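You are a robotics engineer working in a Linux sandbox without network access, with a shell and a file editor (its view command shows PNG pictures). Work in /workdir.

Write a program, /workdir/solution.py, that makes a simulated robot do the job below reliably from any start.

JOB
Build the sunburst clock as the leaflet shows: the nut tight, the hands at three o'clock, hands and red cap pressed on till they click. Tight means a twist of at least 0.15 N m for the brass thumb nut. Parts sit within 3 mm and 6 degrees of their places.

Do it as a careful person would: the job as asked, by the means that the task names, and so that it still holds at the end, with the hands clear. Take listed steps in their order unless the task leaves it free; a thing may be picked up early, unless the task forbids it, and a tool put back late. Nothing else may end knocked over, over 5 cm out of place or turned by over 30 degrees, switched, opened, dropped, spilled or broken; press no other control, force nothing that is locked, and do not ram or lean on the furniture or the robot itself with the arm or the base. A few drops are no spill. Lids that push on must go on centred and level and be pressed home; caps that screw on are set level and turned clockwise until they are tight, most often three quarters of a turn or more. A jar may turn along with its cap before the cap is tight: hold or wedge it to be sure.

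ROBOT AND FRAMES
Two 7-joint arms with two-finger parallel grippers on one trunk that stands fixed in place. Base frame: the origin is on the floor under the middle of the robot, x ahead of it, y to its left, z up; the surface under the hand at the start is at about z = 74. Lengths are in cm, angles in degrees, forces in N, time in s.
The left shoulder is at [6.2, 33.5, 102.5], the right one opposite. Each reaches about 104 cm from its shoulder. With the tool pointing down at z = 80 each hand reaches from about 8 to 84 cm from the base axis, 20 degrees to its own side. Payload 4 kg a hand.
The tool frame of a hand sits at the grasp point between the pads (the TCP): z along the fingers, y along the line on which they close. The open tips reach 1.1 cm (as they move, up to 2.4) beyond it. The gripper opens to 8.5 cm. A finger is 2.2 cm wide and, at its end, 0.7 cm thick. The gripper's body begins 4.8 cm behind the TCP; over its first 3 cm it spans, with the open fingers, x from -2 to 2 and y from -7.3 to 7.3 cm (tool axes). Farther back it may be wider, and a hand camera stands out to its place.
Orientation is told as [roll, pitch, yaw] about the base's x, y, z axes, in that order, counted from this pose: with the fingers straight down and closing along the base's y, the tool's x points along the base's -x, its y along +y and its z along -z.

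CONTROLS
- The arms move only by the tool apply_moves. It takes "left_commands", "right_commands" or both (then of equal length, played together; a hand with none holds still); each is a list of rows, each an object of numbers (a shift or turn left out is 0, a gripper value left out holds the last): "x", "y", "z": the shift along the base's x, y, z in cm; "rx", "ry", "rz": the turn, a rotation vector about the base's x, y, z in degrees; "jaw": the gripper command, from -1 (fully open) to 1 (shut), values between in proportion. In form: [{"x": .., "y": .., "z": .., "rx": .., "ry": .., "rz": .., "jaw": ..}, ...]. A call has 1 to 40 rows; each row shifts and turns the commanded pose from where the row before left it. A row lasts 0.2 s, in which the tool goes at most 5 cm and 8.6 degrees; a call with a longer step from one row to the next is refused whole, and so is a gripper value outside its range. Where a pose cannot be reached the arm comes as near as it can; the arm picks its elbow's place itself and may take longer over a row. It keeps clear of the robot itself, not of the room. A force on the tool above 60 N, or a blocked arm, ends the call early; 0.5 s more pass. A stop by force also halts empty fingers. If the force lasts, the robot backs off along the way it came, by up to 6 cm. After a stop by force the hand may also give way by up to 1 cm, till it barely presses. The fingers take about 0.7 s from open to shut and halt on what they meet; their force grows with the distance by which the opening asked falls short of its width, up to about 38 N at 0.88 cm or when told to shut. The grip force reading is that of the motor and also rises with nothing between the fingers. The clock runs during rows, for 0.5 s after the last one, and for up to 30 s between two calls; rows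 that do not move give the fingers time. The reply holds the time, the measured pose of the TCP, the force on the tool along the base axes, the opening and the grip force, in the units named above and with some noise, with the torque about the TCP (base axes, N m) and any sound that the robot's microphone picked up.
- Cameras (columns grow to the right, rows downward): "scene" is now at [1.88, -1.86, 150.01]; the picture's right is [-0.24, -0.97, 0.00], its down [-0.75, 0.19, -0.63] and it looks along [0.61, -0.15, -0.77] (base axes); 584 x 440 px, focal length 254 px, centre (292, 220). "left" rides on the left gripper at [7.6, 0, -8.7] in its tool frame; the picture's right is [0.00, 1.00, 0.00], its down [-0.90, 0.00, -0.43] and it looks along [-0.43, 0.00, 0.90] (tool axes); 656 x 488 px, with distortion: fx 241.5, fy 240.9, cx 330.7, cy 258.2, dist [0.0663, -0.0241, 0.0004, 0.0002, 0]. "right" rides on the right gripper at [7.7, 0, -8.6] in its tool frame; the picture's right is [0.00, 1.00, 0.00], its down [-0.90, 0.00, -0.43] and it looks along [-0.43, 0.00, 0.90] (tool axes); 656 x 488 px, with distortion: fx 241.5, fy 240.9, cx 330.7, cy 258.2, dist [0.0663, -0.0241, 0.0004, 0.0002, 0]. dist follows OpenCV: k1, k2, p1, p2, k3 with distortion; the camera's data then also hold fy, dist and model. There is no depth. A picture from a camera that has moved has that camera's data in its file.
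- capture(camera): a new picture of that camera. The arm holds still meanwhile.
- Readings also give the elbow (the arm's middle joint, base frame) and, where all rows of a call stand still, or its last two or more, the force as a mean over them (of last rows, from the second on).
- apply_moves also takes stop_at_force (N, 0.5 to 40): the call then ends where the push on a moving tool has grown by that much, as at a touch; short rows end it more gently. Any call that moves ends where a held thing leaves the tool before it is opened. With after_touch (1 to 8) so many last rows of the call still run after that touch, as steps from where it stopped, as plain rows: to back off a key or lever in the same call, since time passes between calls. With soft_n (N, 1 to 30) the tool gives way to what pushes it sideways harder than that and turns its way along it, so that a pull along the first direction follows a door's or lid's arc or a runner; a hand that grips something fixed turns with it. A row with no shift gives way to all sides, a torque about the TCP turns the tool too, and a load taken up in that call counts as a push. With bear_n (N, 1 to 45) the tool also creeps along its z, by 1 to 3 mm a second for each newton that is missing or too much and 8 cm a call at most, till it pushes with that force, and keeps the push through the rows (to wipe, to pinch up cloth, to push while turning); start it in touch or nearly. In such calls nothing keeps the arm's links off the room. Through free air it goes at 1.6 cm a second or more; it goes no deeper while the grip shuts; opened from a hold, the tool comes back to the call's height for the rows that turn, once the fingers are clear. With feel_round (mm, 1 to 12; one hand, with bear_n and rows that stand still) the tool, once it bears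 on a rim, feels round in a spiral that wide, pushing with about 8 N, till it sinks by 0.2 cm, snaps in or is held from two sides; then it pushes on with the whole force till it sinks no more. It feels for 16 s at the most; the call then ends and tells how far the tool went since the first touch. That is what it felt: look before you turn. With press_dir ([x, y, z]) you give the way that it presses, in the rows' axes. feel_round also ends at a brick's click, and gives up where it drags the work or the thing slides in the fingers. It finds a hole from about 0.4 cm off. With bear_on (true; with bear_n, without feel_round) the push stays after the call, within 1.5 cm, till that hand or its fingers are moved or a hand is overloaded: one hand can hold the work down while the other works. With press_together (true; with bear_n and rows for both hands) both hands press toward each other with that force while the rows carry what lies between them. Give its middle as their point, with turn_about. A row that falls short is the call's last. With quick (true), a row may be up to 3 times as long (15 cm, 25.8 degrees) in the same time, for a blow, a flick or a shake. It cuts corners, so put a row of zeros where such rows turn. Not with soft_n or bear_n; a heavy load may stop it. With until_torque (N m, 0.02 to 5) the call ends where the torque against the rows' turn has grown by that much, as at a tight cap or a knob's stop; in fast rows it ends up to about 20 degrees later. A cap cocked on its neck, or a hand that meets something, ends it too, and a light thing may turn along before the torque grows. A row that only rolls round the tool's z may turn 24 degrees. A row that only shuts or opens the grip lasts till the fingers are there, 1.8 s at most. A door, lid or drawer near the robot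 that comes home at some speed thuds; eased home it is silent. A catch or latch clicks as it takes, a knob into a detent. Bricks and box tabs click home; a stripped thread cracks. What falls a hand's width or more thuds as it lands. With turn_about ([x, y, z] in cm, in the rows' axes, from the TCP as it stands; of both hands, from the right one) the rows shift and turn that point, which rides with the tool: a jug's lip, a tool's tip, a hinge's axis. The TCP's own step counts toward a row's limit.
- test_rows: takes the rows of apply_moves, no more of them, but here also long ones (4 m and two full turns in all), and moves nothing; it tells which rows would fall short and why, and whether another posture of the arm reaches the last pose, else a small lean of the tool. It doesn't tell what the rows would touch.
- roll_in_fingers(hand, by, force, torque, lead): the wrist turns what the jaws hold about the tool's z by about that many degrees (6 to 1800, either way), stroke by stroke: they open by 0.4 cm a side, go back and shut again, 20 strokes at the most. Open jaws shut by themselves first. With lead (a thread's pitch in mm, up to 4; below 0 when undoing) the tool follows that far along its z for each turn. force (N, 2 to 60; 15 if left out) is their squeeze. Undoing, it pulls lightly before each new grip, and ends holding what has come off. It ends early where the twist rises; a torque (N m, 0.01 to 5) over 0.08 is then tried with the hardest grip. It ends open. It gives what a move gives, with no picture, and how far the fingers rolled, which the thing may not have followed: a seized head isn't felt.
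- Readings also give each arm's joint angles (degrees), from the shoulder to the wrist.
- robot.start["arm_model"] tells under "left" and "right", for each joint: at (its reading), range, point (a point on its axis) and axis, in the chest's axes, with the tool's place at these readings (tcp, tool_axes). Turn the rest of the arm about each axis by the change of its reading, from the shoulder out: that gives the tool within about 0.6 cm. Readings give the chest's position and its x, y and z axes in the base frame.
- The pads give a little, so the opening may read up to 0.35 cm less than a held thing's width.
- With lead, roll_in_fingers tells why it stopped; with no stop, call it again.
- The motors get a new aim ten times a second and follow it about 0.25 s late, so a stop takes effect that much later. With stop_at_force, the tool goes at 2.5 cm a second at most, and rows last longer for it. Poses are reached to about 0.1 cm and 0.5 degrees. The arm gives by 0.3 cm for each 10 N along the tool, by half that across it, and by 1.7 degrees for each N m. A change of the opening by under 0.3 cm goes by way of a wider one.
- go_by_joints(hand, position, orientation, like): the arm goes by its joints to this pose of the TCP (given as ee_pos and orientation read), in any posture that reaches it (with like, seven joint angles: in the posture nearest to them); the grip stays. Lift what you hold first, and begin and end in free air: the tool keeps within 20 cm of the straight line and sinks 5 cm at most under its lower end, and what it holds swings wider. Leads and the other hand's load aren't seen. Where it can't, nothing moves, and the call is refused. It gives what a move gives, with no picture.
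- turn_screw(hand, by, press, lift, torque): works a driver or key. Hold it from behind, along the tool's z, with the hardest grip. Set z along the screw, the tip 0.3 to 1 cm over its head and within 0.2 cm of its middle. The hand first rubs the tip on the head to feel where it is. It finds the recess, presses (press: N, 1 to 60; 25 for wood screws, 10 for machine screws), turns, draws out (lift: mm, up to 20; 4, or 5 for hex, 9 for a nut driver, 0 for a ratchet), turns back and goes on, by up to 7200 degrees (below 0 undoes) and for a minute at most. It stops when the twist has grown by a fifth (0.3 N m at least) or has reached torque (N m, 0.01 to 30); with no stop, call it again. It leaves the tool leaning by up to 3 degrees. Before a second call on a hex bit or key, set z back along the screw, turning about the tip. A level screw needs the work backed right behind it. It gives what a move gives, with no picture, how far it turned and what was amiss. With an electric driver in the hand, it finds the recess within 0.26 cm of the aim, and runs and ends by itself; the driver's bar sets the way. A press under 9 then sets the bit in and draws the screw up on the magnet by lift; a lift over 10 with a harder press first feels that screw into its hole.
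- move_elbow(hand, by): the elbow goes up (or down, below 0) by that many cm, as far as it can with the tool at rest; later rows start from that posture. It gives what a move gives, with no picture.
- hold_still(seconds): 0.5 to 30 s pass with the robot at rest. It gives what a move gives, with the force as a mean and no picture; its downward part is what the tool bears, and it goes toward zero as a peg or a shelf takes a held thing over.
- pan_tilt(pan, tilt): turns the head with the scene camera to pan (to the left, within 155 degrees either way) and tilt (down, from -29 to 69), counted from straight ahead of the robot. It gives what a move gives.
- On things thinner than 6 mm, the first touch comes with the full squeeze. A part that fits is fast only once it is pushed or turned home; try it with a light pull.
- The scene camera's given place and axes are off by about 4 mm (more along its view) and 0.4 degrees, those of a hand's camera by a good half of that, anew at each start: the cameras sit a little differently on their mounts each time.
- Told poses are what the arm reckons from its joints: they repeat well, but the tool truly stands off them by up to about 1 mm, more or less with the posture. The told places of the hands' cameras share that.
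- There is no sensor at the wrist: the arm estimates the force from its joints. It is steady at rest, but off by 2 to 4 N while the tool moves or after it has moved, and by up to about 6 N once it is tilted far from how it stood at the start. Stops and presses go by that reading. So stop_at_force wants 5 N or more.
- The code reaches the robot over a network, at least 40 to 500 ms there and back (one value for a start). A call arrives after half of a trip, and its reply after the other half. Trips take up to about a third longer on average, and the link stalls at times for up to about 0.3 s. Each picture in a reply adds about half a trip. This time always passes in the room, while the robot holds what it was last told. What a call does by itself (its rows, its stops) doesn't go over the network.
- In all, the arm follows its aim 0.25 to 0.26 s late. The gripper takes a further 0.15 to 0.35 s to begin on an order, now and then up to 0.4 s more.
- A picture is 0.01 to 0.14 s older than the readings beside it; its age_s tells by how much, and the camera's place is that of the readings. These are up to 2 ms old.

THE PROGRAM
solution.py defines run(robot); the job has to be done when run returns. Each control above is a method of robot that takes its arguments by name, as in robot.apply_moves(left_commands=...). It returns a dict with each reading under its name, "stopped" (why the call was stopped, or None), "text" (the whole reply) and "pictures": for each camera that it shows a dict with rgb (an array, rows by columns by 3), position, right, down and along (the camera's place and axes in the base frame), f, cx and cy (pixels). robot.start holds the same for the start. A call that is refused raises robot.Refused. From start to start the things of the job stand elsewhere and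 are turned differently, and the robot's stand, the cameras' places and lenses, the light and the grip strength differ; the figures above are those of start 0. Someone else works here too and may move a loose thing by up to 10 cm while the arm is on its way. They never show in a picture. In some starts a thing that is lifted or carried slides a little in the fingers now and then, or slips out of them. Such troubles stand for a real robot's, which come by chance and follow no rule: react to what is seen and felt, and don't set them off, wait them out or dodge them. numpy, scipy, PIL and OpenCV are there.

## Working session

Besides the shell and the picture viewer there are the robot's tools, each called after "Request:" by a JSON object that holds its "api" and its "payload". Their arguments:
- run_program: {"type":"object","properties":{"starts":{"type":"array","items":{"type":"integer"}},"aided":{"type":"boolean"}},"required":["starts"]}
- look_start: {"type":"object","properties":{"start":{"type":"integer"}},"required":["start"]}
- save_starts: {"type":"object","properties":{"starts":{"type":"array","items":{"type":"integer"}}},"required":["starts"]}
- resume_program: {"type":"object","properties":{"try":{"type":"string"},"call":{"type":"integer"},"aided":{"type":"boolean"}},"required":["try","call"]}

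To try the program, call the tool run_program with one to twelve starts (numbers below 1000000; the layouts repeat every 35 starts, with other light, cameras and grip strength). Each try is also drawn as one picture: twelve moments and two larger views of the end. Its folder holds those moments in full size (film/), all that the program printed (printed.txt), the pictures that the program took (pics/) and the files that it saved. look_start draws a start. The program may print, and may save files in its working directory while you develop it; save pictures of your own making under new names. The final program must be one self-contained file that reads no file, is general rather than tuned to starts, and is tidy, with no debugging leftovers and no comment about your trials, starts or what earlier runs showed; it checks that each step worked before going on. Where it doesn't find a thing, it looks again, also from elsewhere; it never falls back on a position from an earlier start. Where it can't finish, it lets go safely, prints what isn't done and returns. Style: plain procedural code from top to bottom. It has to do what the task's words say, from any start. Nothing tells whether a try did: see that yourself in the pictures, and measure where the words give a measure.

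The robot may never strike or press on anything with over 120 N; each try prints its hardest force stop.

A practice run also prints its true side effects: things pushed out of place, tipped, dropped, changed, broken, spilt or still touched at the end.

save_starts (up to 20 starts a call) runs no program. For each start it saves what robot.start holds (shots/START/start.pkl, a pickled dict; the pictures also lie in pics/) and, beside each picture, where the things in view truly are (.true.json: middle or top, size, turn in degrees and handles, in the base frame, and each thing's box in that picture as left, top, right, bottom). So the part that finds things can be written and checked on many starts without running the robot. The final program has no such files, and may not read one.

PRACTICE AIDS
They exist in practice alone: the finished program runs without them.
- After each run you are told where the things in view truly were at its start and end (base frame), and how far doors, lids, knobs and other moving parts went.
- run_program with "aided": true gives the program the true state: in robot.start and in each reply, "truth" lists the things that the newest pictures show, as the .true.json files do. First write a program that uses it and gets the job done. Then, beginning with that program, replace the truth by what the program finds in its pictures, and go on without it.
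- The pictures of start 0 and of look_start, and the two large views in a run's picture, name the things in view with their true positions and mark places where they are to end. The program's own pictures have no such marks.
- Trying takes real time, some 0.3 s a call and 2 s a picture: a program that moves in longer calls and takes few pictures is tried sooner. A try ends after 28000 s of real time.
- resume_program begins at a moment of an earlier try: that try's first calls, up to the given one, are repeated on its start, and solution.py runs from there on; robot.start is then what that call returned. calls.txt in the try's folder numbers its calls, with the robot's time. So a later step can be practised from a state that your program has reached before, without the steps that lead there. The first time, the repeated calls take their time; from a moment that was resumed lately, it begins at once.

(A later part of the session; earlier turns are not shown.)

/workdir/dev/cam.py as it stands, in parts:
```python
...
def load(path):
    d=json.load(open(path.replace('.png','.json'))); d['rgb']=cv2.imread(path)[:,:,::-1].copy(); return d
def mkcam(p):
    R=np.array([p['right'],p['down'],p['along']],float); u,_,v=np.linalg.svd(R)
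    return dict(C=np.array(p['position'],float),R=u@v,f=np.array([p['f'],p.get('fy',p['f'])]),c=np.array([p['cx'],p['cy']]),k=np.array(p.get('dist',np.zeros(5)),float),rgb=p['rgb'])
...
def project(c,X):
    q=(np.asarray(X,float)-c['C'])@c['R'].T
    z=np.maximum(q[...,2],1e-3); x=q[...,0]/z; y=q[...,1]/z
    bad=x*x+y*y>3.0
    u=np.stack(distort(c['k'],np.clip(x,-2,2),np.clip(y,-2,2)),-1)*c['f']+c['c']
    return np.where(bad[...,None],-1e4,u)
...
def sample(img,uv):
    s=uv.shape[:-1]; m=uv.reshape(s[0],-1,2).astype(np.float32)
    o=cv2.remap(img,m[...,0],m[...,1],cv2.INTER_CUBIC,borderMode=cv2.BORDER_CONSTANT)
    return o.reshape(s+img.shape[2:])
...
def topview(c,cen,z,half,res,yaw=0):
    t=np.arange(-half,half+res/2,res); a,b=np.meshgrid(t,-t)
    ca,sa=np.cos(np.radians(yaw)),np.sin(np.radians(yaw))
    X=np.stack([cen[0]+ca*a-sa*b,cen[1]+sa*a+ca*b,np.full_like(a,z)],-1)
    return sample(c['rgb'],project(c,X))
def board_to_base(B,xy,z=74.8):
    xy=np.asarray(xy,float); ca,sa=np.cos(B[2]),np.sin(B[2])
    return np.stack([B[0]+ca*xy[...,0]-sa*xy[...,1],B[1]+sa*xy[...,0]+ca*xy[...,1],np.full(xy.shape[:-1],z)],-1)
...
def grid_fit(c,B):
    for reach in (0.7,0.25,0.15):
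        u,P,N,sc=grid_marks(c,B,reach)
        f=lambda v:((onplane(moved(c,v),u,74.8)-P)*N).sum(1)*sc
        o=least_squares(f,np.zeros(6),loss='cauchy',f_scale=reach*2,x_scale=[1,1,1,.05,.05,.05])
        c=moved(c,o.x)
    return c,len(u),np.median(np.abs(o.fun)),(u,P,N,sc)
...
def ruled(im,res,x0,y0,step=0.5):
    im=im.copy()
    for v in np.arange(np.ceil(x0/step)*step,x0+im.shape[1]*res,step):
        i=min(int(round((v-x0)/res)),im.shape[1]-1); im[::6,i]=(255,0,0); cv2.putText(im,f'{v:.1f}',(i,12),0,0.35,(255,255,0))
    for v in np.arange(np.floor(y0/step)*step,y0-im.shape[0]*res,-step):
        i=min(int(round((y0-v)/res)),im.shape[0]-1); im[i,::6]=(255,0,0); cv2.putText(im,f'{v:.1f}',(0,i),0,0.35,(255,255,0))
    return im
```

View /workdir/dev/a.png

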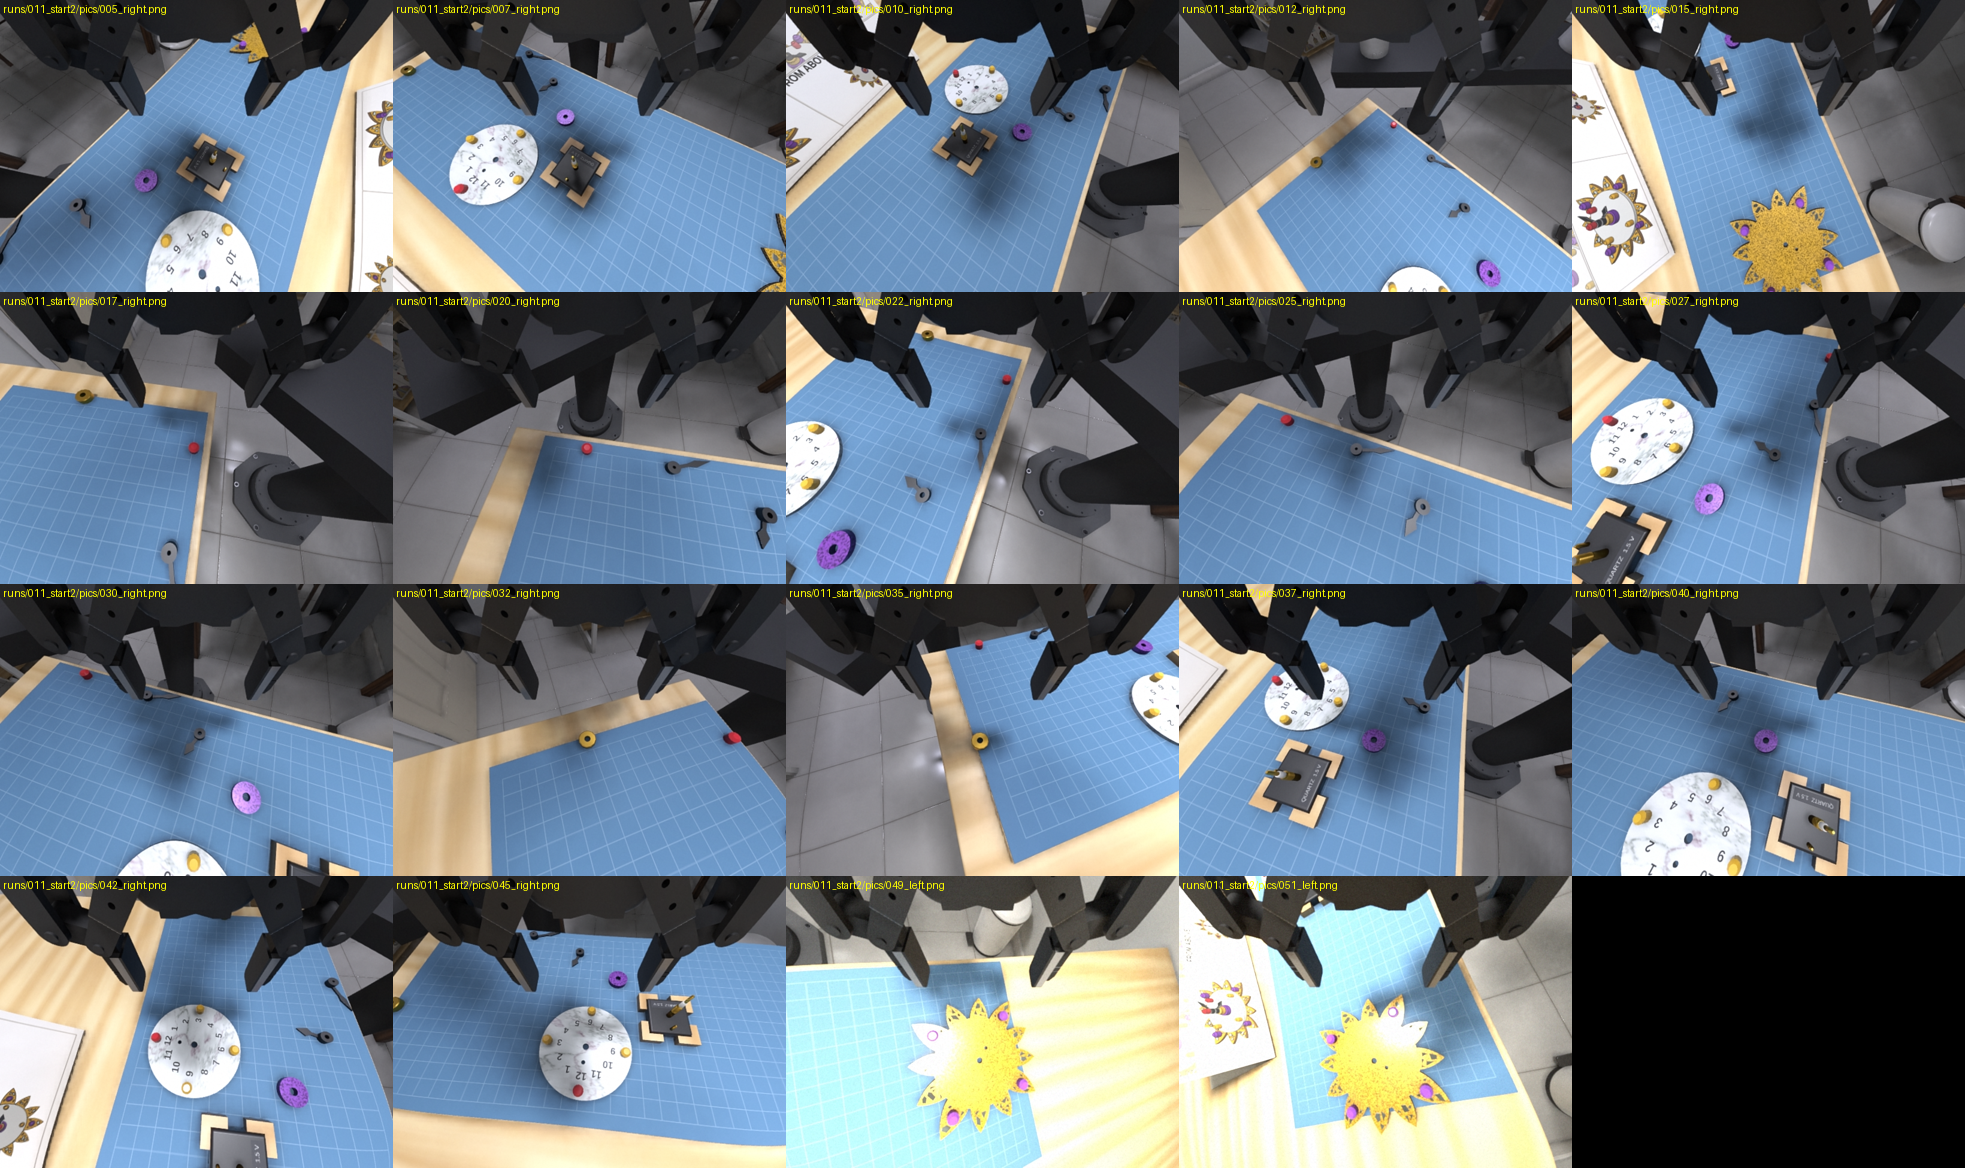

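```bash
cd /workdir; python3 - <<'E'
import sys; sys.path.insert(0,'dev')
from cam import *
rows=[]
for s in range(35):
    B=[t for c in ('scene','left','right') for t in json.load(open(f'shots/{s}/pics/000_{c}.true.json'))['things'] if 'board' in t['name']][0]
    B=[*B['centre'][:2],np.radians(B['yaw'])]; o=f'{s:2d}'
    for c in ('scene','left','right'):
        cam=mkcam(load(f'shots/{s}/pics/000_{c}.png'))
        gx,gy=np.meshgrid(np.arange(-39,40,1.),np.arange(-14,15,1.))
        u=project(cam,board_to_base(B,np.stack([gx,gy],-1))); px=sample(cam['rgb'],u).reshape(-1,3).astype(float)
        ok=(px[:,2]-px[:,0]>20)
        o+=f' {c[0]} {np.median(px[ok],0).astype(int) if ok.sum()>20 else None}'.ljust(20)
    print(o)
E
```

```text
 0 s [104 159 203]     l [131 171 202]     r [125 164 193]    
 1 s [ 89 125 154]     l [114 155 194]     r [116 160 208]    
 2 s [102 142 176]     l [219 254 255]     r [123 167 216]    
 3 s [105 134 147]     l [113 159 191]     r [126 164 189]    
 4 s [ 76 106 133]     l [ 89 129 162]     r [ 94 123 149]    
 5 s [ 97 137 177]     l [104 151 197]     r [142 194 241]    
 6 s [102 142 178]     l [ 92 126 156]     r [126 173 209]    Traceback (most recent call last):
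  File "<stdin>", line 5, in <module>
IndexError: list index out of range
```

Request:
{"api": "run_program", "payload": {"starts": [41,53,56,65,60,35,40,59], "aided": true}}

```text
start 41: the program ran to its end; ended at 74 s after 39 calls; force stops 0; side effects: none; picture: runs/012_start41/film.png
truly, at the start (base frame, cm): gold sunburst middle [82.7, 2.4, 75.7], turned 55.0 degrees; marble clock face middle [57.6, -34.2, 75.7], turned -152.0 degrees; purple spacer ring middle [58.6, -50.8, 75.1], turned 62.0 degrees; brass thumb nut middle [40.3, -40.4, 75.2], turned 85.0 degrees; short hour hand middle [55.6, -19.7, 75.2], turned -162.0 degrees; long minute hand middle [47.7, -20.6, 75.2], turned -40.0 degrees; red shaft cap middle [42.8, -26.5, 75.4], turned 78.0 degrees; blue project board middle [71.1, -14.5, 75.0], turned -135.0 degrees; clock movement middle [72.5, -15.9, 78.3], turned -135.0 degrees
truly, at the end (base frame, cm): gold sunburst middle [82.7, 2.4, 75.7], turned 55.0 degrees; marble clock face middle [57.6, -34.2, 75.7], turned -152.0 degrees; purple spacer ring middle [58.6, -50.8, 75.1], turned 62.0 degrees; brass thumb nut middle [40.3, -40.4, 75.2], turned 85.0 degrees; short hour hand middle [55.6, -19.7, 75.2], turned -162.0 degrees; long minute hand middle [47.7, -20.6, 75.2], turned -40.0 degrees; red shaft cap middle [42.8, -26.5, 75.4], turned 78.0 degrees; clock movement middle [72.5, -15.9, 78.3], turned -135.0 degrees; blue project board middle [71.1, -14.5, 75.0], turned -135.0 degrees; clock leaflet middle [88.5, -39.9, 87.3], turned -135.0 degrees
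SHORT right [ 70.4 -13.8  88.8] e 1.2 a 6.9 d 69 az 17 roll 60 bend 82 [175.3, -75.1, 90.0, 44.9, 79.4, 100.2, -137.1]
SHORT right [ 70.4 -13.8  88.8] e 1.1 a 72.1 d 69 az 17 roll 150 bend 82 [175.5, -72.9, 96.7, 44.5, 73.3, 97.2, -125.1]
SHORT right [ 70.4 -13.8  88.8] e 1.1 a 138.3 d 69 az 17 roll 240 bend 82 [175.2, -72.8, 97.4, 44.2, 72.3, 96.7, -100.7]
SHORT right [77.5 -1.5 93.4] e 7.5 a 5.1 d 70 az 24 roll 180 bend 67 [175.3, -68.5, 94.7, 55.8, 77.5, 83.1, -31.6]
SHORT right [76.9 -4.2 87.6] e 3.0 a 10.0 d 67 az 22 roll 228 bend 55 [175.4, -76.1, 92.8, 55.1, 84.7, 79.2, 9.2]
SHORT right [73.9  2.2 87.6] e 8.9 a 78.5 d 67 az 28 roll 132 bend 55 [175.2, -77.1, 90.5, 55.6, 87.3, 80.2, 6.9]
t 73.5

start 53: the program ran to its end; ended at 87 s after 41 calls; force stops 0; side effects: none; picture: runs/012_start53/film.png
truly, at the start (base frame, cm): gold sunburst middle [92.8, 4.4, 75.7], turned 20.0 degrees; marble clock face middle [60.8, -34.7, 75.7], turned -120.0 degrees; purple spacer ring middle [44.2, -47.6, 75.1], turned -24.0 degrees; brass thumb nut middle [52.9, -44.3, 75.2], turned 0.0 degrees; short hour hand middle [58.5, -15.6, 75.2], turned 115.0 degrees; long minute hand middle [44.5, -27.8, 75.2], turned 59.0 degrees; red shaft cap middle [37.4, -33.3, 75.4], turned -19.0 degrees; blue project board middle [71.1, -14.5, 75.0], turned -135.0 degrees; clock movement middle [72.5, -15.9, 78.3], turned -135.0 degrees
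truly, at the end (base frame, cm): gold sunburst middle [92.8, 4.4, 75.7], turned 20.0 degrees; marble clock face middle [60.8, -34.7, 75.7], turned -120.0 degrees; purple spacer ring middle [44.2, -47.6, 75.1], turned -24.0 degrees; brass thumb nut middle [52.9, -44.3, 75.2], turned 0.0 degrees; short hour hand middle [58.5, -15.6, 75.2], turned 115.0 degrees; long minute hand middle [44.5, -27.8, 75.2], turned 59.0 degrees; red shaft cap middle [37.4, -33.3, 75.4], turned -19.0 degrees
t 86.9

start 56: the program ran to its end; ended at 80 s after 41 calls; force stops 0; side effects: none; picture: runs/012_start56/film.png
truly, at the start (base frame, cm): gold sunburst middle [95.0, 9.5, 75.7], turned 14.0 degrees; marble clock face middle [63.1, -32.0, 75.7], turned -180.0 degrees; purple spacer ring middle [32.3, -37.0, 74.8], turned -28.0 degrees; brass thumb nut middle [52.2, -41.6, 75.2], turned -23.0 degrees; short hour hand middle [50.9, -13.5, 75.2], turned 127.0 degrees; long minute hand middle [45.3, -20.2, 75.2], turned 146.0 degrees; red shaft cap middle [41.1, -37.4, 75.4], turned -47.0 degrees; blue project board middle [71.1, -14.5, 75.0], turned -135.0 degrees; clock movement middle [72.5, -15.9, 78.3], turned -135.0 degrees
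truly, at the end (base frame, cm): gold sunburst middle [95.0, 9.5, 75.7], turned 14.0 degrees; marble clock face middle [63.1, -32.0, 75.7], turned -180.0 degrees; purple spacer ring middle [32.3, -37.0, 74.8], turned -28.0 degrees; brass thumb nut middle [52.2, -41.6, 75.2], turned -23.0 degrees; short hour hand middle [50.9, -13.5, 75.2], turned 127.0 degrees; long minute hand middle [45.3, -20.2, 75.2], turned 146.0 degrees; red shaft cap middle [41.1, -37.4, 75.4], turned -47.0 degrees
t 79.5

start 65: the program ran to its end; ended at 69 s after 39 calls; force stops 0; side effects: none; picture: runs/012_start65/film.png
truly, at the start (base frame, cm): gold sunburst middle [66.0, 56.4, 75.7], turned 4.0 degrees; marble clock face middle [70.5, 14.5, 75.7], turned 79.0 degrees; purple spacer ring middle [73.6, -2.5, 75.0], turned -46.0 degrees; brass thumb nut middle [55.6, -0.8, 75.2], turned -125.0 degrees; short hour hand middle [50.8, 23.3, 75.2], turned 5.0 degrees; long minute hand middle [54.4, 14.5, 75.2], turned -149.0 degrees; red shaft cap middle [50.9, 2.5, 75.4], turned 19.0 degrees; clock movement middle [62.5, 40.0, 78.3], turned -90.0 degrees; blue project board middle [60.5, 40.0, 75.0], turned -90.0 degrees
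truly, at the end (base frame, cm): gold sunburst middle [66.0, 56.4, 75.7], turned 4.0 degrees; marble clock face middle [70.5, 14.5, 75.7], turned 79.0 degrees; purple spacer ring middle [73.6, -2.5, 75.0], turned -46.0 degrees; brass thumb nut middle [55.6, -0.8, 75.2], turned -125.0 degrees; short hour hand middle [50.8, 23.3, 75.2], turned 5.0 degrees; red shaft cap middle [50.9, 2.5, 75.4], turned 19.0 degrees; clock movement middle [62.5, 40.0, 78.3], turned -90.0 degrees; blue project board middle [60.5, 40.0, 75.0], turned -90.0 degrees; clock leaflet middle [91.4, 50.4, 87.3], turned -87.0 degrees
t 68.2

start 60: the program ran to its end; ended at 64 s after 39 calls; force stops 0; side effects: none; picture: runs/012_start60/film.png
truly, at the start (base frame, cm): gold sunburst middle [60.9, 76.2, 75.7], turned -57.0 degrees; marble clock face middle [83.4, 10.7, 75.5], turned -95.0 degrees; purple spacer ring middle [50.3, 9.4, 75.2], turned -173.0 degrees; brass thumb nut middle [63.4, 5.9, 75.2], turned 162.0 degrees; short hour hand middle [51.5, 28.1, 75.2], turned 47.0 degrees; long minute hand middle [57.8, 19.5, 75.2], turned -90.0 degrees; red shaft cap middle [58.8, 4.7, 75.4], turned -69.0 degrees; blue project board middle [65.5, 45.0, 75.0], turned -90.0 degrees; clock movement middle [67.5, 45.0, 78.3], turned -90.0 degrees
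truly, at the end (base frame, cm): gold sunburst middle [60.9, 76.2, 75.7], turned -57.0 degrees; marble clock face middle [83.4, 10.7, 75.5], turned -95.0 degrees; purple spacer ring middle [50.3, 9.4, 75.2], turned -173.0 degrees; clock movement middle [67.5, 45.0, 78.3], turned -90.0 degrees; blue project board middle [65.5, 45.0, 75.0], turned -90.0 degrees; clock leaflet middle [98.1, 47.6, 87.3], turned -85.0 degrees
t 63.7

start 35: the program ran to its end; ended at 74 s after 41 calls; force stops 0; side effects: none; picture: runs/012_start35/film.png
truly, at the start (base frame, cm): gold sunburst middle [95.5, 4.6, 75.7], turned -52.0 degrees; marble clock face middle [62.1, -37.1, 75.7], turned 148.0 degrees; purple spacer ring middle [45.7, -18.7, 75.2], turned -41.0 degrees; brass thumb nut middle [44.1, -36.9, 75.2], turned 71.0 degrees; short hour hand middle [54.6, -16.7, 75.2], turned -58.0 degrees; long minute hand middle [47.5, -27.1, 75.2], turned -135.0 degrees; red shaft cap middle [39.1, -23.3, 75.4], turned -47.0 degrees; clock movement middle [72.5, -15.9, 78.3], turned -135.0 degrees; clock leaflet middle [87.8, -41.2, 87.3], turned -138.0 degrees; blue project board middle [71.1, -14.5, 75.0], turned -135.0 degrees
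truly, at the end (base frame, cm): gold sunburst middle [95.5, 4.6, 75.7], turned -52.0 degrees; marble clock face middle [62.1, -37.1, 75.7], turned 148.0 degrees; purple spacer ring middle [45.7, -18.7, 75.2], turned -41.0 degrees; brass thumb nut middle [44.1, -36.9, 75.2], turned 71.0 degrees; short hour hand middle [54.6, -16.7, 75.2], turned -58.0 degrees; long minute hand middle [47.5, -27.1, 75.2], turned -135.0 degrees; red shaft cap middle [39.1, -23.3, 75.4], turned -47.0 degrees
t 73.6

start 40: the program ran to its end; ended at 68 s after 39 calls; force stops 0; side effects: none; picture: runs/012_start40/film.png
truly, at the start (base frame, cm): gold sunburst middle [62.9, 68.2, 75.7], turned -71.0 degrees; marble clock face middle [75.1, 1.0, 75.7], turned 0.0 degrees; purple spacer ring middle [55.1, 3.4, 75.2], turned 65.0 degrees; brass thumb nut middle [65.0, -1.7, 75.2], turned -166.0 degrees; short hour hand middle [50.8, 25.7, 75.2], turned 89.0 degrees; long minute hand middle [49.6, 16.7, 75.2], turned 1.0 degrees; red shaft cap middle [60.5, 9.1, 75.4], turned -14.0 degrees; blue project board middle [65.5, 40.0, 75.0], turned -90.0 degrees; clock movement middle [67.5, 40.0, 78.3], turned -90.0 degrees
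truly, at the end (base frame, cm): gold sunburst middle [62.9, 68.2, 75.7], turned -71.0 degrees; marble clock face middle [75.1, 1.0, 75.7], turned 0.0 degrees; purple spacer ring middle [55.1, 3.4, 75.2], turned 65.0 degrees; brass thumb nut middle [65.0, -1.7, 75.2], turned -166.0 degrees; long minute hand middle [49.6, 16.7, 75.2], turned 1.0 degrees; clock movement middle [67.5, 40.0, 78.3], turned -90.0 degrees; blue project board middle [65.5, 40.0, 75.0], turned -90.0 degrees; clock leaflet middle [97.6, 48.3, 87.3], turned -83.0 degrees
t 67.4

start 59: the program ran to its end; ended at 74 s after 41 calls; force stops 0; side effects: none; picture: runs/012_start59/film.png
truly, at the start (base frame, cm): gold sunburst middle [98.7, 5.1, 75.7], turned -134.0 degrees; marble clock face middle [65.5, -29.5, 75.7], turned -77.0 degrees; purple spacer ring middle [45.1, -35.9, 75.2], turned 22.0 degrees; brass thumb nut middle [43.7, -50.4, 74.4], turned -161.0 degrees; short hour hand middle [48.6, -16.8, 75.2], turned -9.0 degrees; long minute hand middle [49.2, -25.8, 75.2], turned -164.0 degrees; red shaft cap middle [46.7, -30.9, 75.4], turned 133.0 degrees; blue project board middle [71.1, -14.5, 75.0], turned -135.0 degrees; clock movement middle [72.5, -15.9, 78.3], turned -135.0 degrees
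truly, at the end (base frame, cm): gold sunburst middle [98.7, 5.1, 75.7], turned -134.0 degrees; marble clock face middle [65.5, -29.5, 75.7], turned -77.0 degrees; purple spacer ring middle [45.1, -35.9, 75.2], turned 22.0 degrees; brass thumb nut middle [43.7, -50.4, 74.4], turned -161.0 degrees; short hour hand middle [48.6, -16.8, 75.2], turned -9.0 degrees; long minute hand middle [49.2, -25.8, 75.2], turned -164.0 degrees; red shaft cap middle [46.7, -30.9, 75.4], turned 133.0 degrees
t 73.8
```

```bash
cd /workdir; python3 - <<'E'
import pickle,numpy as np
for s in range(35):
    d=pickle.load(open(f'shots/{s}/start.pkl','rb'))
    print(s,np.round(d['left_ee_pos']).astype(int),np.round(d['left_joint angles']).astype(int),np.round(d['right_ee_pos']).astype(int),np.round(d['right_joint angles']).astype(int))
for r in ('011_start2','011_start1','012_start41','012_start59'):
    L=pickle.load(open(f'runs/{r}/log.pkl','rb')); print(r)
    for e in [e for e in L if e[0]=='move'][:: 4]:
        print(e[1][0],e[2][:3,3].round(0),'roll %.0f'%e[6][2],np.round(e[4]).astype(int))
d=pickle.load(open(f'shots/0/start.pkl','rb')); print(d['arm_model']['left'])
E
```

```text
0 [ 54   5 107] [ 20  36 -22  52  13  93 143] [ 57 -39  99] [  27   41   64   78  -36   83 -145]
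1 [49 55 99] [  -5   28   36   84  -17   74 -137] [ 52 -45 103] [  20   31   58   80  -26   83 -142]
2 [ 52  15 102] [  0  32 -38  75  19  80 144] [ 45 -30 108] [-45  30 -80  86  29  89 146]
3 [ 43  46 106] [  10   12   37   92   -7   79 -152] [ 51 -49 104] [  11   28   51   79  -22   82 -140]
4 [ 54   3 108] [ 27  38 -13  47   8  95 144] [ 50 -42 109] [  30   28   68   78  -26   91 -144]
5 [ 47  49 104] [   5   21   39   86  -13   78 -145] [ 51 -47 107] [  15   28   55   74  -23   89 -143]
6 [ 54   6 110] [ 23  35 -15  49   8  97 146] [ 45 -50 108] [   9   18   46   83  -13   84 -144]
7 [ 37   4 103] [ 38  18  -6  89   2  74 135] [ 54 -53  99] [   2   34   44   77  -24   78 -139]
8 [ 37   4 102] [ 43  18   1  89   0  73 138] [ 42 -34 107] [-57  33 -92  92  33  89 145]
9 [ 38   2 105] [ 27  20 -24  83   8  78 128] [ 57 -41 100] [  24   39   63   76  -35   85 -143]
10 [ 45   7 104] [ 21  24 -18  78   8  79 140] [ 48 -43 103] [  29   25   64   90  -23   80 -144]
11 [42 60 99] [ -28   22   15   90   -6   69 -137] [ 37   3 106] [ 50  23   2  74  -1  83 132]
12 [ 45  10 104] [ 10  24 -31  81  12  78 138] [ 50 -31 106] [-39  37 -78  81  36  90 144]
13 [ 45   8 106] [ 19  23 -20  77   8  82 141] [ 44 -31 105] [-50  37 -89  92  37  87 139]
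14 [ 45  48 109] [  17   19   55   82  -15   87 -143] [38 -1 99] [ 45  22   0  89   0  69 134]
15 [ 37   5 103] [ 30  17 -15  90   5  73 134] [ 45 -31 104] [-48  37 -88  92  37  87 138]
16 [ 46  54 104] [  -8   22   29   83  -10   78 -143] [ 52 -45 105] [  19   30   57   78  -24   85 -144]
17 [ 45  43 109] [   2   13   22   84   -5   84 -160] [ 38  -1 108] [ 44  19  -1  77   0  85 135]
18 [ 46   6 110] [ 26  23 -13  68   5  89 142] [ 53 -53 102] [   2   34   45   73  -23   83 -139]
19 [ 47  62 103] [ -22   28   24   74  -11   80 -135] [ 52 -45 103] [  20   31   59   81  -26   83 -142]
20 [ 31  45 110] [-109  -14  -64  101  -13   85 -134] [ 52 -45 103] [  18   30   55   81  -24   81 -144]
21 [ 37   3 103] [ 44  18   1  88   0  74 137] [ 45 -44 109] [  32   21   69   84  -20   88 -143]
22 [52 45 99] [  13   30   45   84  -22   75 -146] [ 51 -50 106] [  15   31   61   76  -27   88 -136]
23 [38  1 99] [ 40  22  -7  89   3  69 132] [ 44 -32 109] [-52  28 -83  86  27  90 150]
24 [ 53  11 100] [  5  36 -38  72  22  79 139] [ 50 -45 102] [  18   27   52   85  -22   78 -144]
25 [ 48  58 105] [  -9   28   36   74  -16   83 -136] [ 52 -45  99] [  17   31   52   86  -25   75 -143]
26 [ 42  47 107] [  22   14   55   92  -12   80 -146] [ 50 -50 104] [  14   31   60   80  -27   84 -135]
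27 [ 46   6 100] [ 22  28 -20  82  10  72 137] [ 53 -40 100] [  30   35   65   86  -32   80 -142]
28 [ 43  60 106] [ -17   22   30   79  -11   82 -134] [ 45   7 103] [ 47  36   3  58  -2  86 136]
29 [ 45   8 104] [ 20  24 -19  78   8  79 141] [ 43 -40 108] [  48   21   84   93  -21   85 -142]
30 [ 42  47 107] [  26   14   60   92  -12   81 -144] [ 50 -51 100] [   8   29   47   85  -22   75 -139]
31 [ 36  50 102] [  -3    7   31  106   -4   68 -144] [ 52 -45  97] [  18   33   53   88  -27   72 -141]
32 [ 41  63 102] [ -31   22   13   85   -5   74 -135] [ 38   1 109] [ 48  21   1  72   0  87 133]
33 [ 48  58 101] [ -10   28   34   80  -16   77 -136] [ 51 -48  99] [  13   31   52   86  -25   75 -139]
34 [ 54  -1 106] [ 33  42  -7  42   5  96 142] [ 50 -38 103] [  35   28   65   87  -26   81 -148]
011_start2
l [ 36.  48. 104.] roll 87 [-12   5  18 102  -2  73 -90]
r [ 45. -34.  97.] roll 180 [-14  17 -16 102   5  61  -4]
r [ 44. -21.  86.] roll 227 [ -5  31 -32 110  24  45  24]
r [ 43. -47.  86.] roll 227 [-46  32 -36 111  26  45  22]
r [ 66. -30.  87.] roll 227 [-14  54 -38  64  32  71  28]
l [85.  9. 87.] roll 132 [ 16  67  -4  31   5  57 -50]
011_start1
r [ 36. -48. 104.] roll 87 [ 18   6  50 103  -4  74 -86]
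l [60. 23. 97.] roll 180 [  4  36 -13  71   8  73  -5]
l [59. 23. 86.] roll 226 [ -2  44 -23  82  18  58  33]
l [62. 12. 86.] roll 226 [  9  51 -25  66  21  66  34]
l [69. 38. 87.] roll 227 [-11  55 -18  54  15  73  39]
012_start41
l [ 36.  48. 104.] roll 87 [ -1   5  29 102  -3  74 -89]
r [ 45. -34.  97.] roll 180 [129 -63  72 104  59  99 -61]
r [ 47. -22.  86.] roll 226 [148 -70  87 108  70  87 -14]
r [ 39. -41.  86.] roll 227 [114 -68  82 124  67  84 -24]
r [ 55. -36.  87.] roll 227 [135 -72  88  93  72  91  -4]
012_start59
l [ 36.  48. 104.] roll 87 [ 12   5  44 102  -4  74 -87]
r [ 45. -34.  97.] roll 180 [  3  16   6 103  -2  61   3]
r [ 48. -27.  86.] roll 226 [  1  30 -10 106   7  44  41]
r [ 42. -51.  86.] roll 227 [-26  28   1 110   0  42  48]
r [ 64. -32.  87.] roll 227 [-2 46 -7 72  6 63 44]
l [87.  5. 86.] roll 132 [ 25  65  19  43 -22  39 -37]
{'at': [20.16, 36.41, -21.65, 52.23, 12.57, 93.27, 142.88], 'range': [[-175.0, 175.0], [-126.0, 126.0], [-175.0, 175.0], [2.0, 145.0], [-175.0, 175.0], [-117.0, 117.0], [-175.0, 175.0]], 'point': [[6.0, 33.0, -12.84], [6.19, 33.5, 0.0], [18.13, 29.8, 16.93], [29.47, 25.0, 34.0], [45.67, 11.95, 35.33], [54.09, 5.55, 35.93], [54.06, 5.51, 19.18]], 'axis': [[0.0, 0.0, -1.0], [0.3447, 0.9387, 0.0], [0.5572, -0.2046, 0.8048], [0.5991, 0.7702, -0.219], [0.7958, -0.6029, 0.0569], [0.6039, 0.797, -0.0018], [-0.0013, -0.0013, -1.0]], 'slides': [False, False, False, False, False, False, False], 'tcp': [54.04, 5.49, 4.98], 'tool_axes': [[-1.0, 0.0006, 0.0013], [0.0006, 1.0, -0.0013], [-0.0013, -0.0013, -1.0]]}
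```

```bash
cd /workdir; cat > dev/data.py <<'E'
import sys,glob,pickle,json,numpy as np,cv2
sys.path.insert(0,'/workdir/dev')
KEY={'gold sunburst':'sunburst','marble clock face':'face','purple spacer ring':'ring','brass thumb nut':'nut','short hour hand':'hour','long minute hand':'minute','red shaft cap':'cap','clock movement':'movement','blue project board':'board','clock leaflet':'leaflet'}
def shot_truth(s):
    T={KEY[t['name']]:t for c in ('scene','left','right') for t in json.load(open(f'/workdir/shots/{s}/pics/000_{c}.true.json'))['things']}
    if 'board' not in T:
        if T['sunburst']['centre'][1]<30: T['board']=dict(centre=[71.1,-14.5,75],yaw=-135)
        else: T['board']=dict(centre=[70.5,50,75],yaw=-90,guess=1)
    return T
def runs():
    for d in sorted(glob.glob('/workdir/runs/01[12]_start*')):
        L=pickle.load(open(d+'/log.pkl','rb')); s=int(d.split('start')[1]); T=shot_truth(s%35); P=[]
        for e in L:
            if e[0]=='pic':
                p=dict(e[3]); p['rgb']=cv2.imdecode(p['rgb'],1); P.append((e[1],KEY.get(e[2],e[2]),p,e[4]))
                for t in e[5] or []: T[KEY[t['name']]]=t
        yield s,T,P
E
python3 - <<'E'
import sys; sys.path.insert(0,'dev')
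from cam import *
from data import *
o=[]
for s in range(35):
    B=shot_truth(s)['board']; B=[*B['centre'][:2],np.radians(B['yaw'])]
    for c in ('scene','left','right'):
        cam=mkcam(load(f'shots/{s}/pics/000_{c}.png'))
        gx,gy=np.meshgrid(np.arange(-39,40,1.),np.arange(-14,15,1.))
        u=project(cam,board_to_base(B,np.stack([gx,gy],-1))); px=sample(cam['rgb'],u).reshape(-1,3).astype(float)
        ok=(px[:,2]-px[:,0]>15)
        if ok.sum()>20: o.append((*np.median(px[ok],0).astype(int).tolist(),s,c[0]))
o.sort(key=lambda r:r[1]); print(len(o)); print(o[:8]); print(o[-16:])
a=np.array([r[:3] for r in o if r[2]<245],float); print('R/G',np.percentile(a[:,0]/a[:,1],[0,10,50,90,100]).round(2),'B/G',np.percentile(a[:,2]/a[:,1],[0,10,50,90,100]).round(2))
# montage of close-ups
rows=[]
for s,T,P in runs():
    row=[]
    for h,tag,p,M in P:
        if tag in ('cap','minute','hour','nut','ring','face','sunburst'):
            c=mkcam(p); u=project(c,np.array(T[tag]['centre'])); half={'face':110,'sunburst':130}.get(tag,45 if tag in('minute','hour') else 30)
            im=cv2.getRectSubPix(p['rgb'],(2*half,2*half),tuple(map(float,u))); row.append(cv2.resize(im,(140,140),interpolation=cv2.INTER_CUBIC)[::-1,::-1])
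    rows.append(np.hstack(row))
cv2.imwrite('dev/a.png',np.vstack(rows)[:,:,::-1])
E
grep -m3 "" runs/012_start41/calls.txt | cut -c1-300
```

```text
104
[(76, 106, 133, 4, 's'), (79, 108, 142, 10, 's'), (77, 112, 151, 21, 's'), (82, 116, 161, 10, 'r'), (91, 116, 136, 22, 'l'), (84, 117, 148, 15, 'r'), (83, 117, 146, 19, 's'), (88, 118, 148, 7, 's')]
[(131, 174, 212, 9, 'l'), (136, 179, 211, 26, 'l'), (140, 179, 211, 27, 'l'), (133, 182, 227, 33, 's'), (141, 183, 214, 12, 'r'), (143, 183, 216, 26, 'r'), (145, 184, 220, 18, 'l'), (145, 186, 219, 12, 'l'), (133, 186, 239, 32, 'r'), (143, 187, 221, 23, 'l'), (148, 189, 208, 14, 'l'), (141, 189, 233, 17, 'r'), (142, 193, 241, 5, 'r'), (148, 202, 249, 13, 'l'), (168, 210, 242, 34, 'l'), (220, 254, 255, 2, 'l')]
R/G [0.65 0.71 0.73 0.78 0.84] B/G [1.1  1.15 1.21 1.28 1.39]
1 8.1 s apply_moves
2 16.2 s apply_moves
3 16.5 s capture
```

View /workdir/dev/a.png

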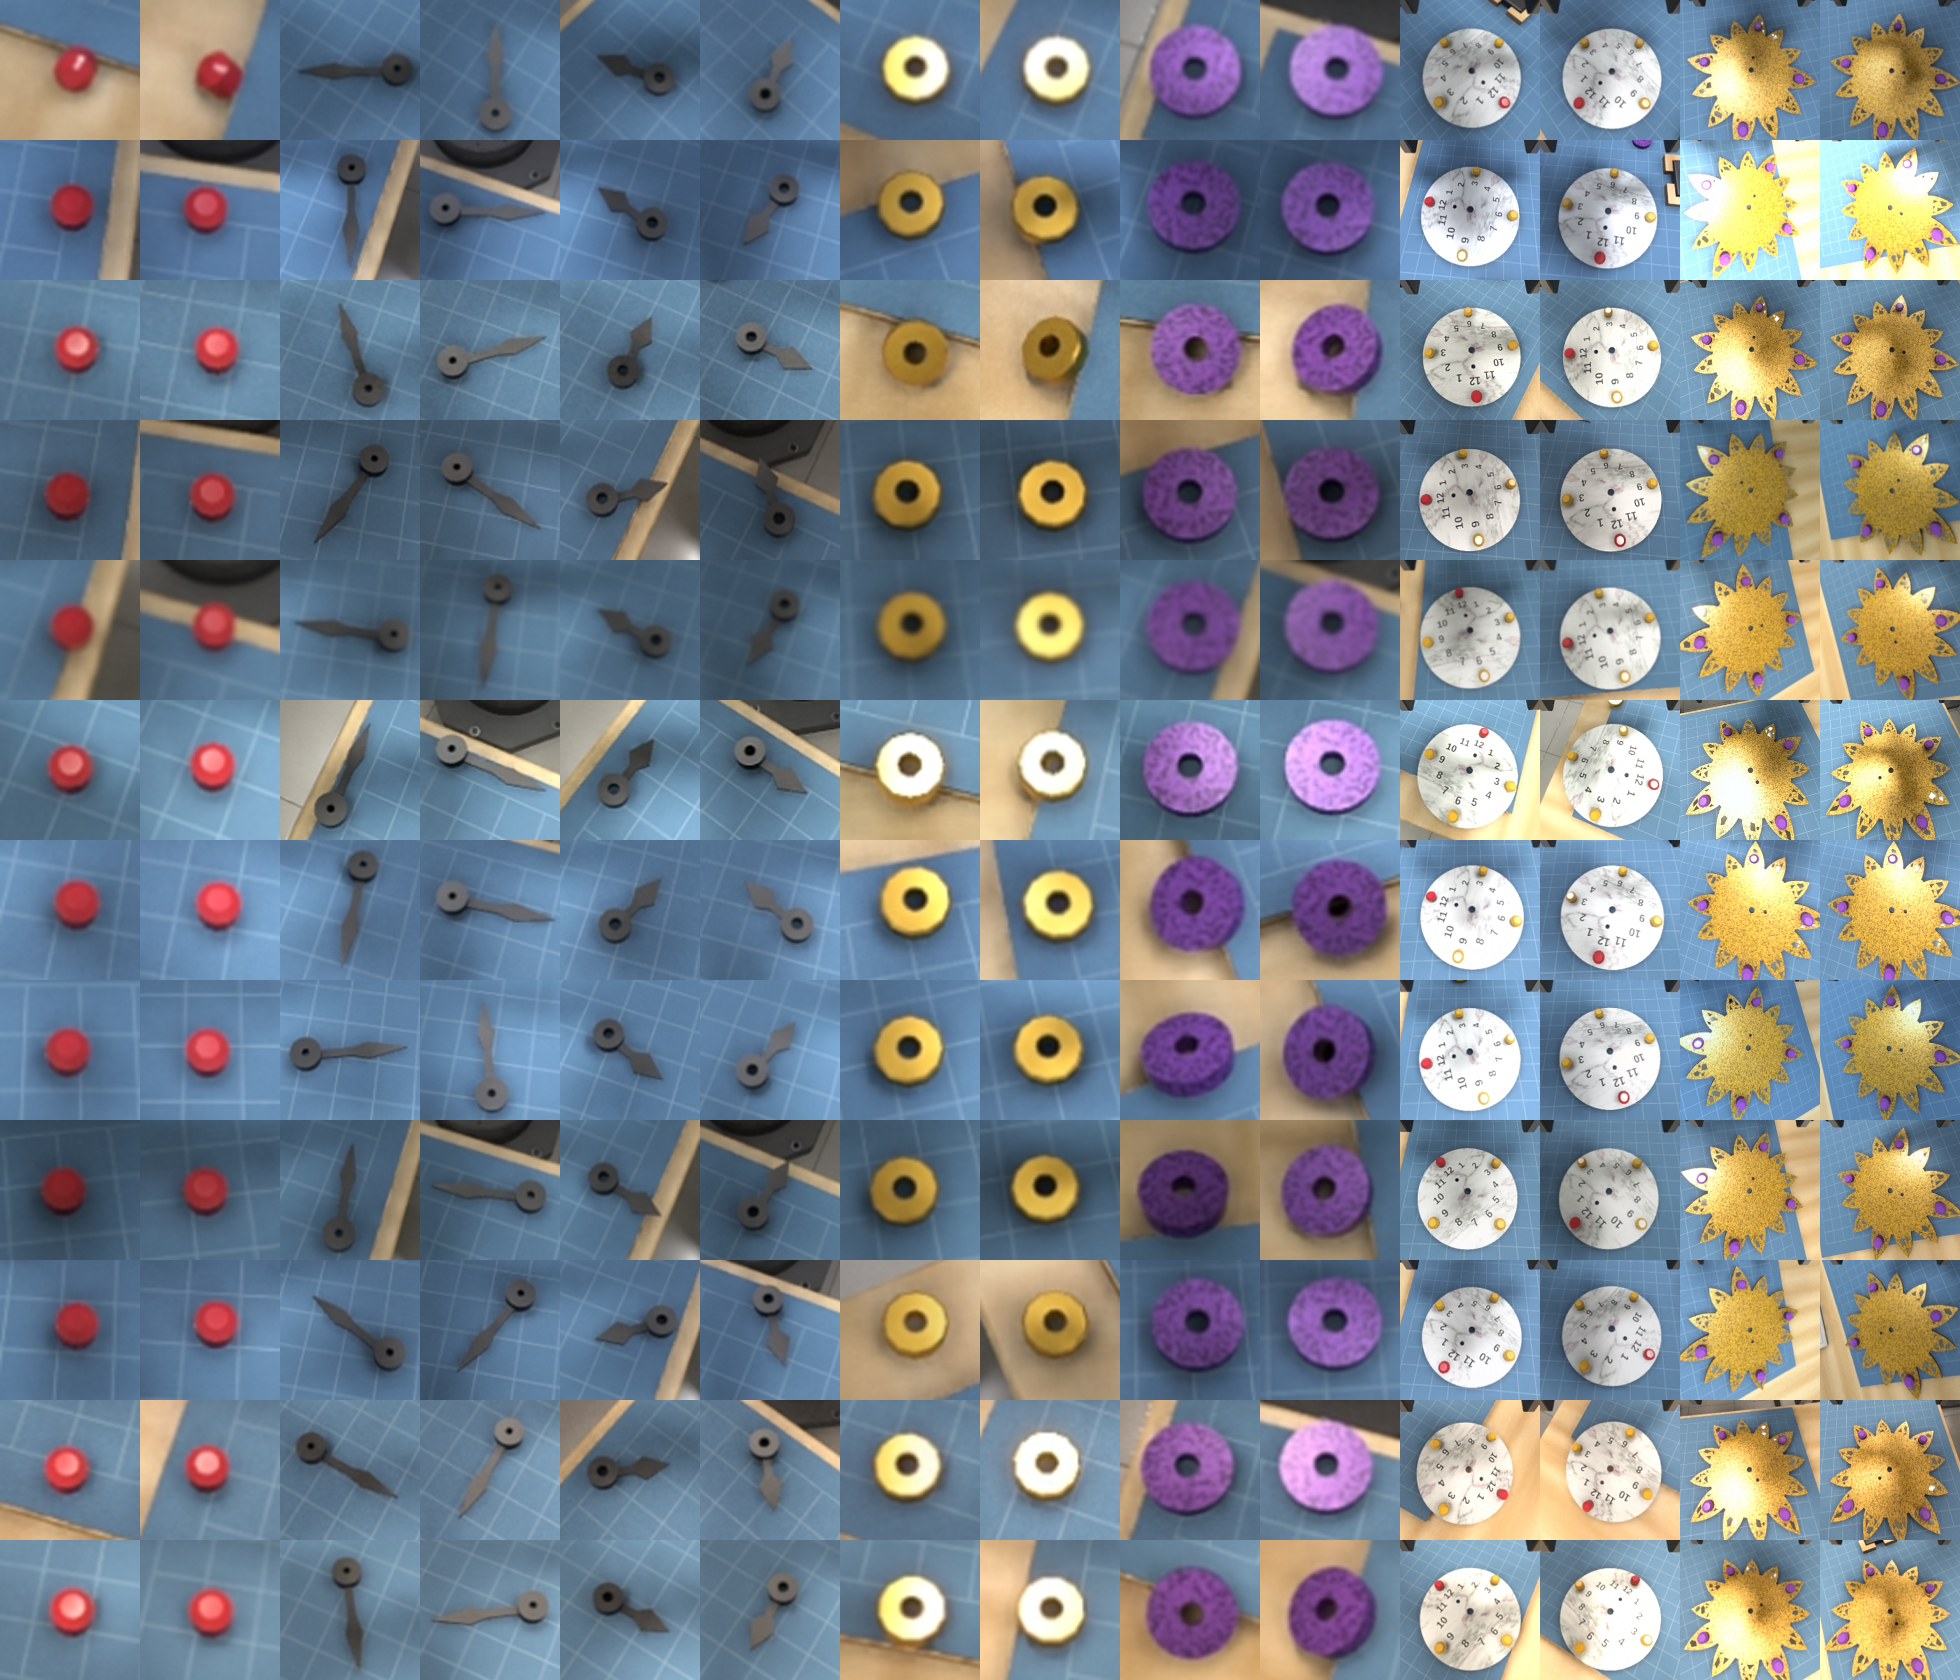

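```bash
cd /workdir; cat > dev/avg.py <<'E'
import sys; sys.path.insert(0,'dev')
from cam import *
from data import *
acc={}
spec={'hour':(74.95,3.2,0.01),'minute':(74.95,3.6,0.01),'sunburst':(75.3,11.5,0.025),'nut':(75.7,1.8,0.008),'ring':(75.6,1.8,0.008),'cap':(76.0,1.8,0.008),'hubh':(75.6,3.2,0.01),'hubm':(75.6,3.6,0.01),'face':(75.3,7,0.02)}
for s,T,P in runs():
    B=T['board']; Bv=[*B['centre'][:2],np.radians(B['yaw'])]
    if B['yaw']==-135: Bv[:2]=[71.08,-14.5]
    for h,tag,p,M in P:
        if tag not in spec or T[tag]['tilt'] or T[tag]['centre'][2]<75.1: continue
        c,n,res,_=grid_fit(mkcam(p),Bv)
        if n<40 or res>0.4: print(s,tag,n,res); continue
        for k in [tag]+({'hour':['hubh'],'minute':['hubm']}.get(tag,[])):
            z,half,r=spec[k]
            acc.setdefault(k,[]).append(topview(c,T[tag]['centre'],z,half,r,T[tag]['yaw']-(0 if tag!='minute' else -90)))
out={k:np.mean(np.array(v,np.float32),0).astype(np.uint8) for k,v in acc.items()}
pickle.dump(out,open('dev/avg.pkl','wb'))
E
python3 dev/avg.py; python3 - <<'E'
import sys; sys.path.insert(0,'dev')
from cam import *
import pickle
o=pickle.load(open('dev/avg.pkl','rb'))
def st(im): 
    a=im.astype(float); return np.clip((a-30)*1.6,0,255).astype(np.uint8)
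def strip(k,half,r): 
    im=st(o[k]); n=im.shape[0]//2; return ruled(im[n-120:n+121],r,-half,1.2)
W=np.zeros((1000,1700,3),np.uint8)
y=0
for k,half in (('hour',3.2),('minute',3.6),('hubh',3.2),('hubm',3.6)):
    im=strip(k,half,0.01); W[y:y+241,:im.shape[1]]=im; y+=245
im=ruled(o['sunburst'],0.025,-11.5,11.5,1.0); W[:921,740:740+921]=im
cv2.imwrite('dev/a.png',W[:,:,::-1])
W=np.hstack([ruled(o[k],0.008,-1.8,1.8) for k in ('nut','ring','cap')]+[cv2.resize(o['face'],(451,451))]); cv2.imwrite('dev/b.png',W[:,:,::-1])
E
```

```text
(no output)
```

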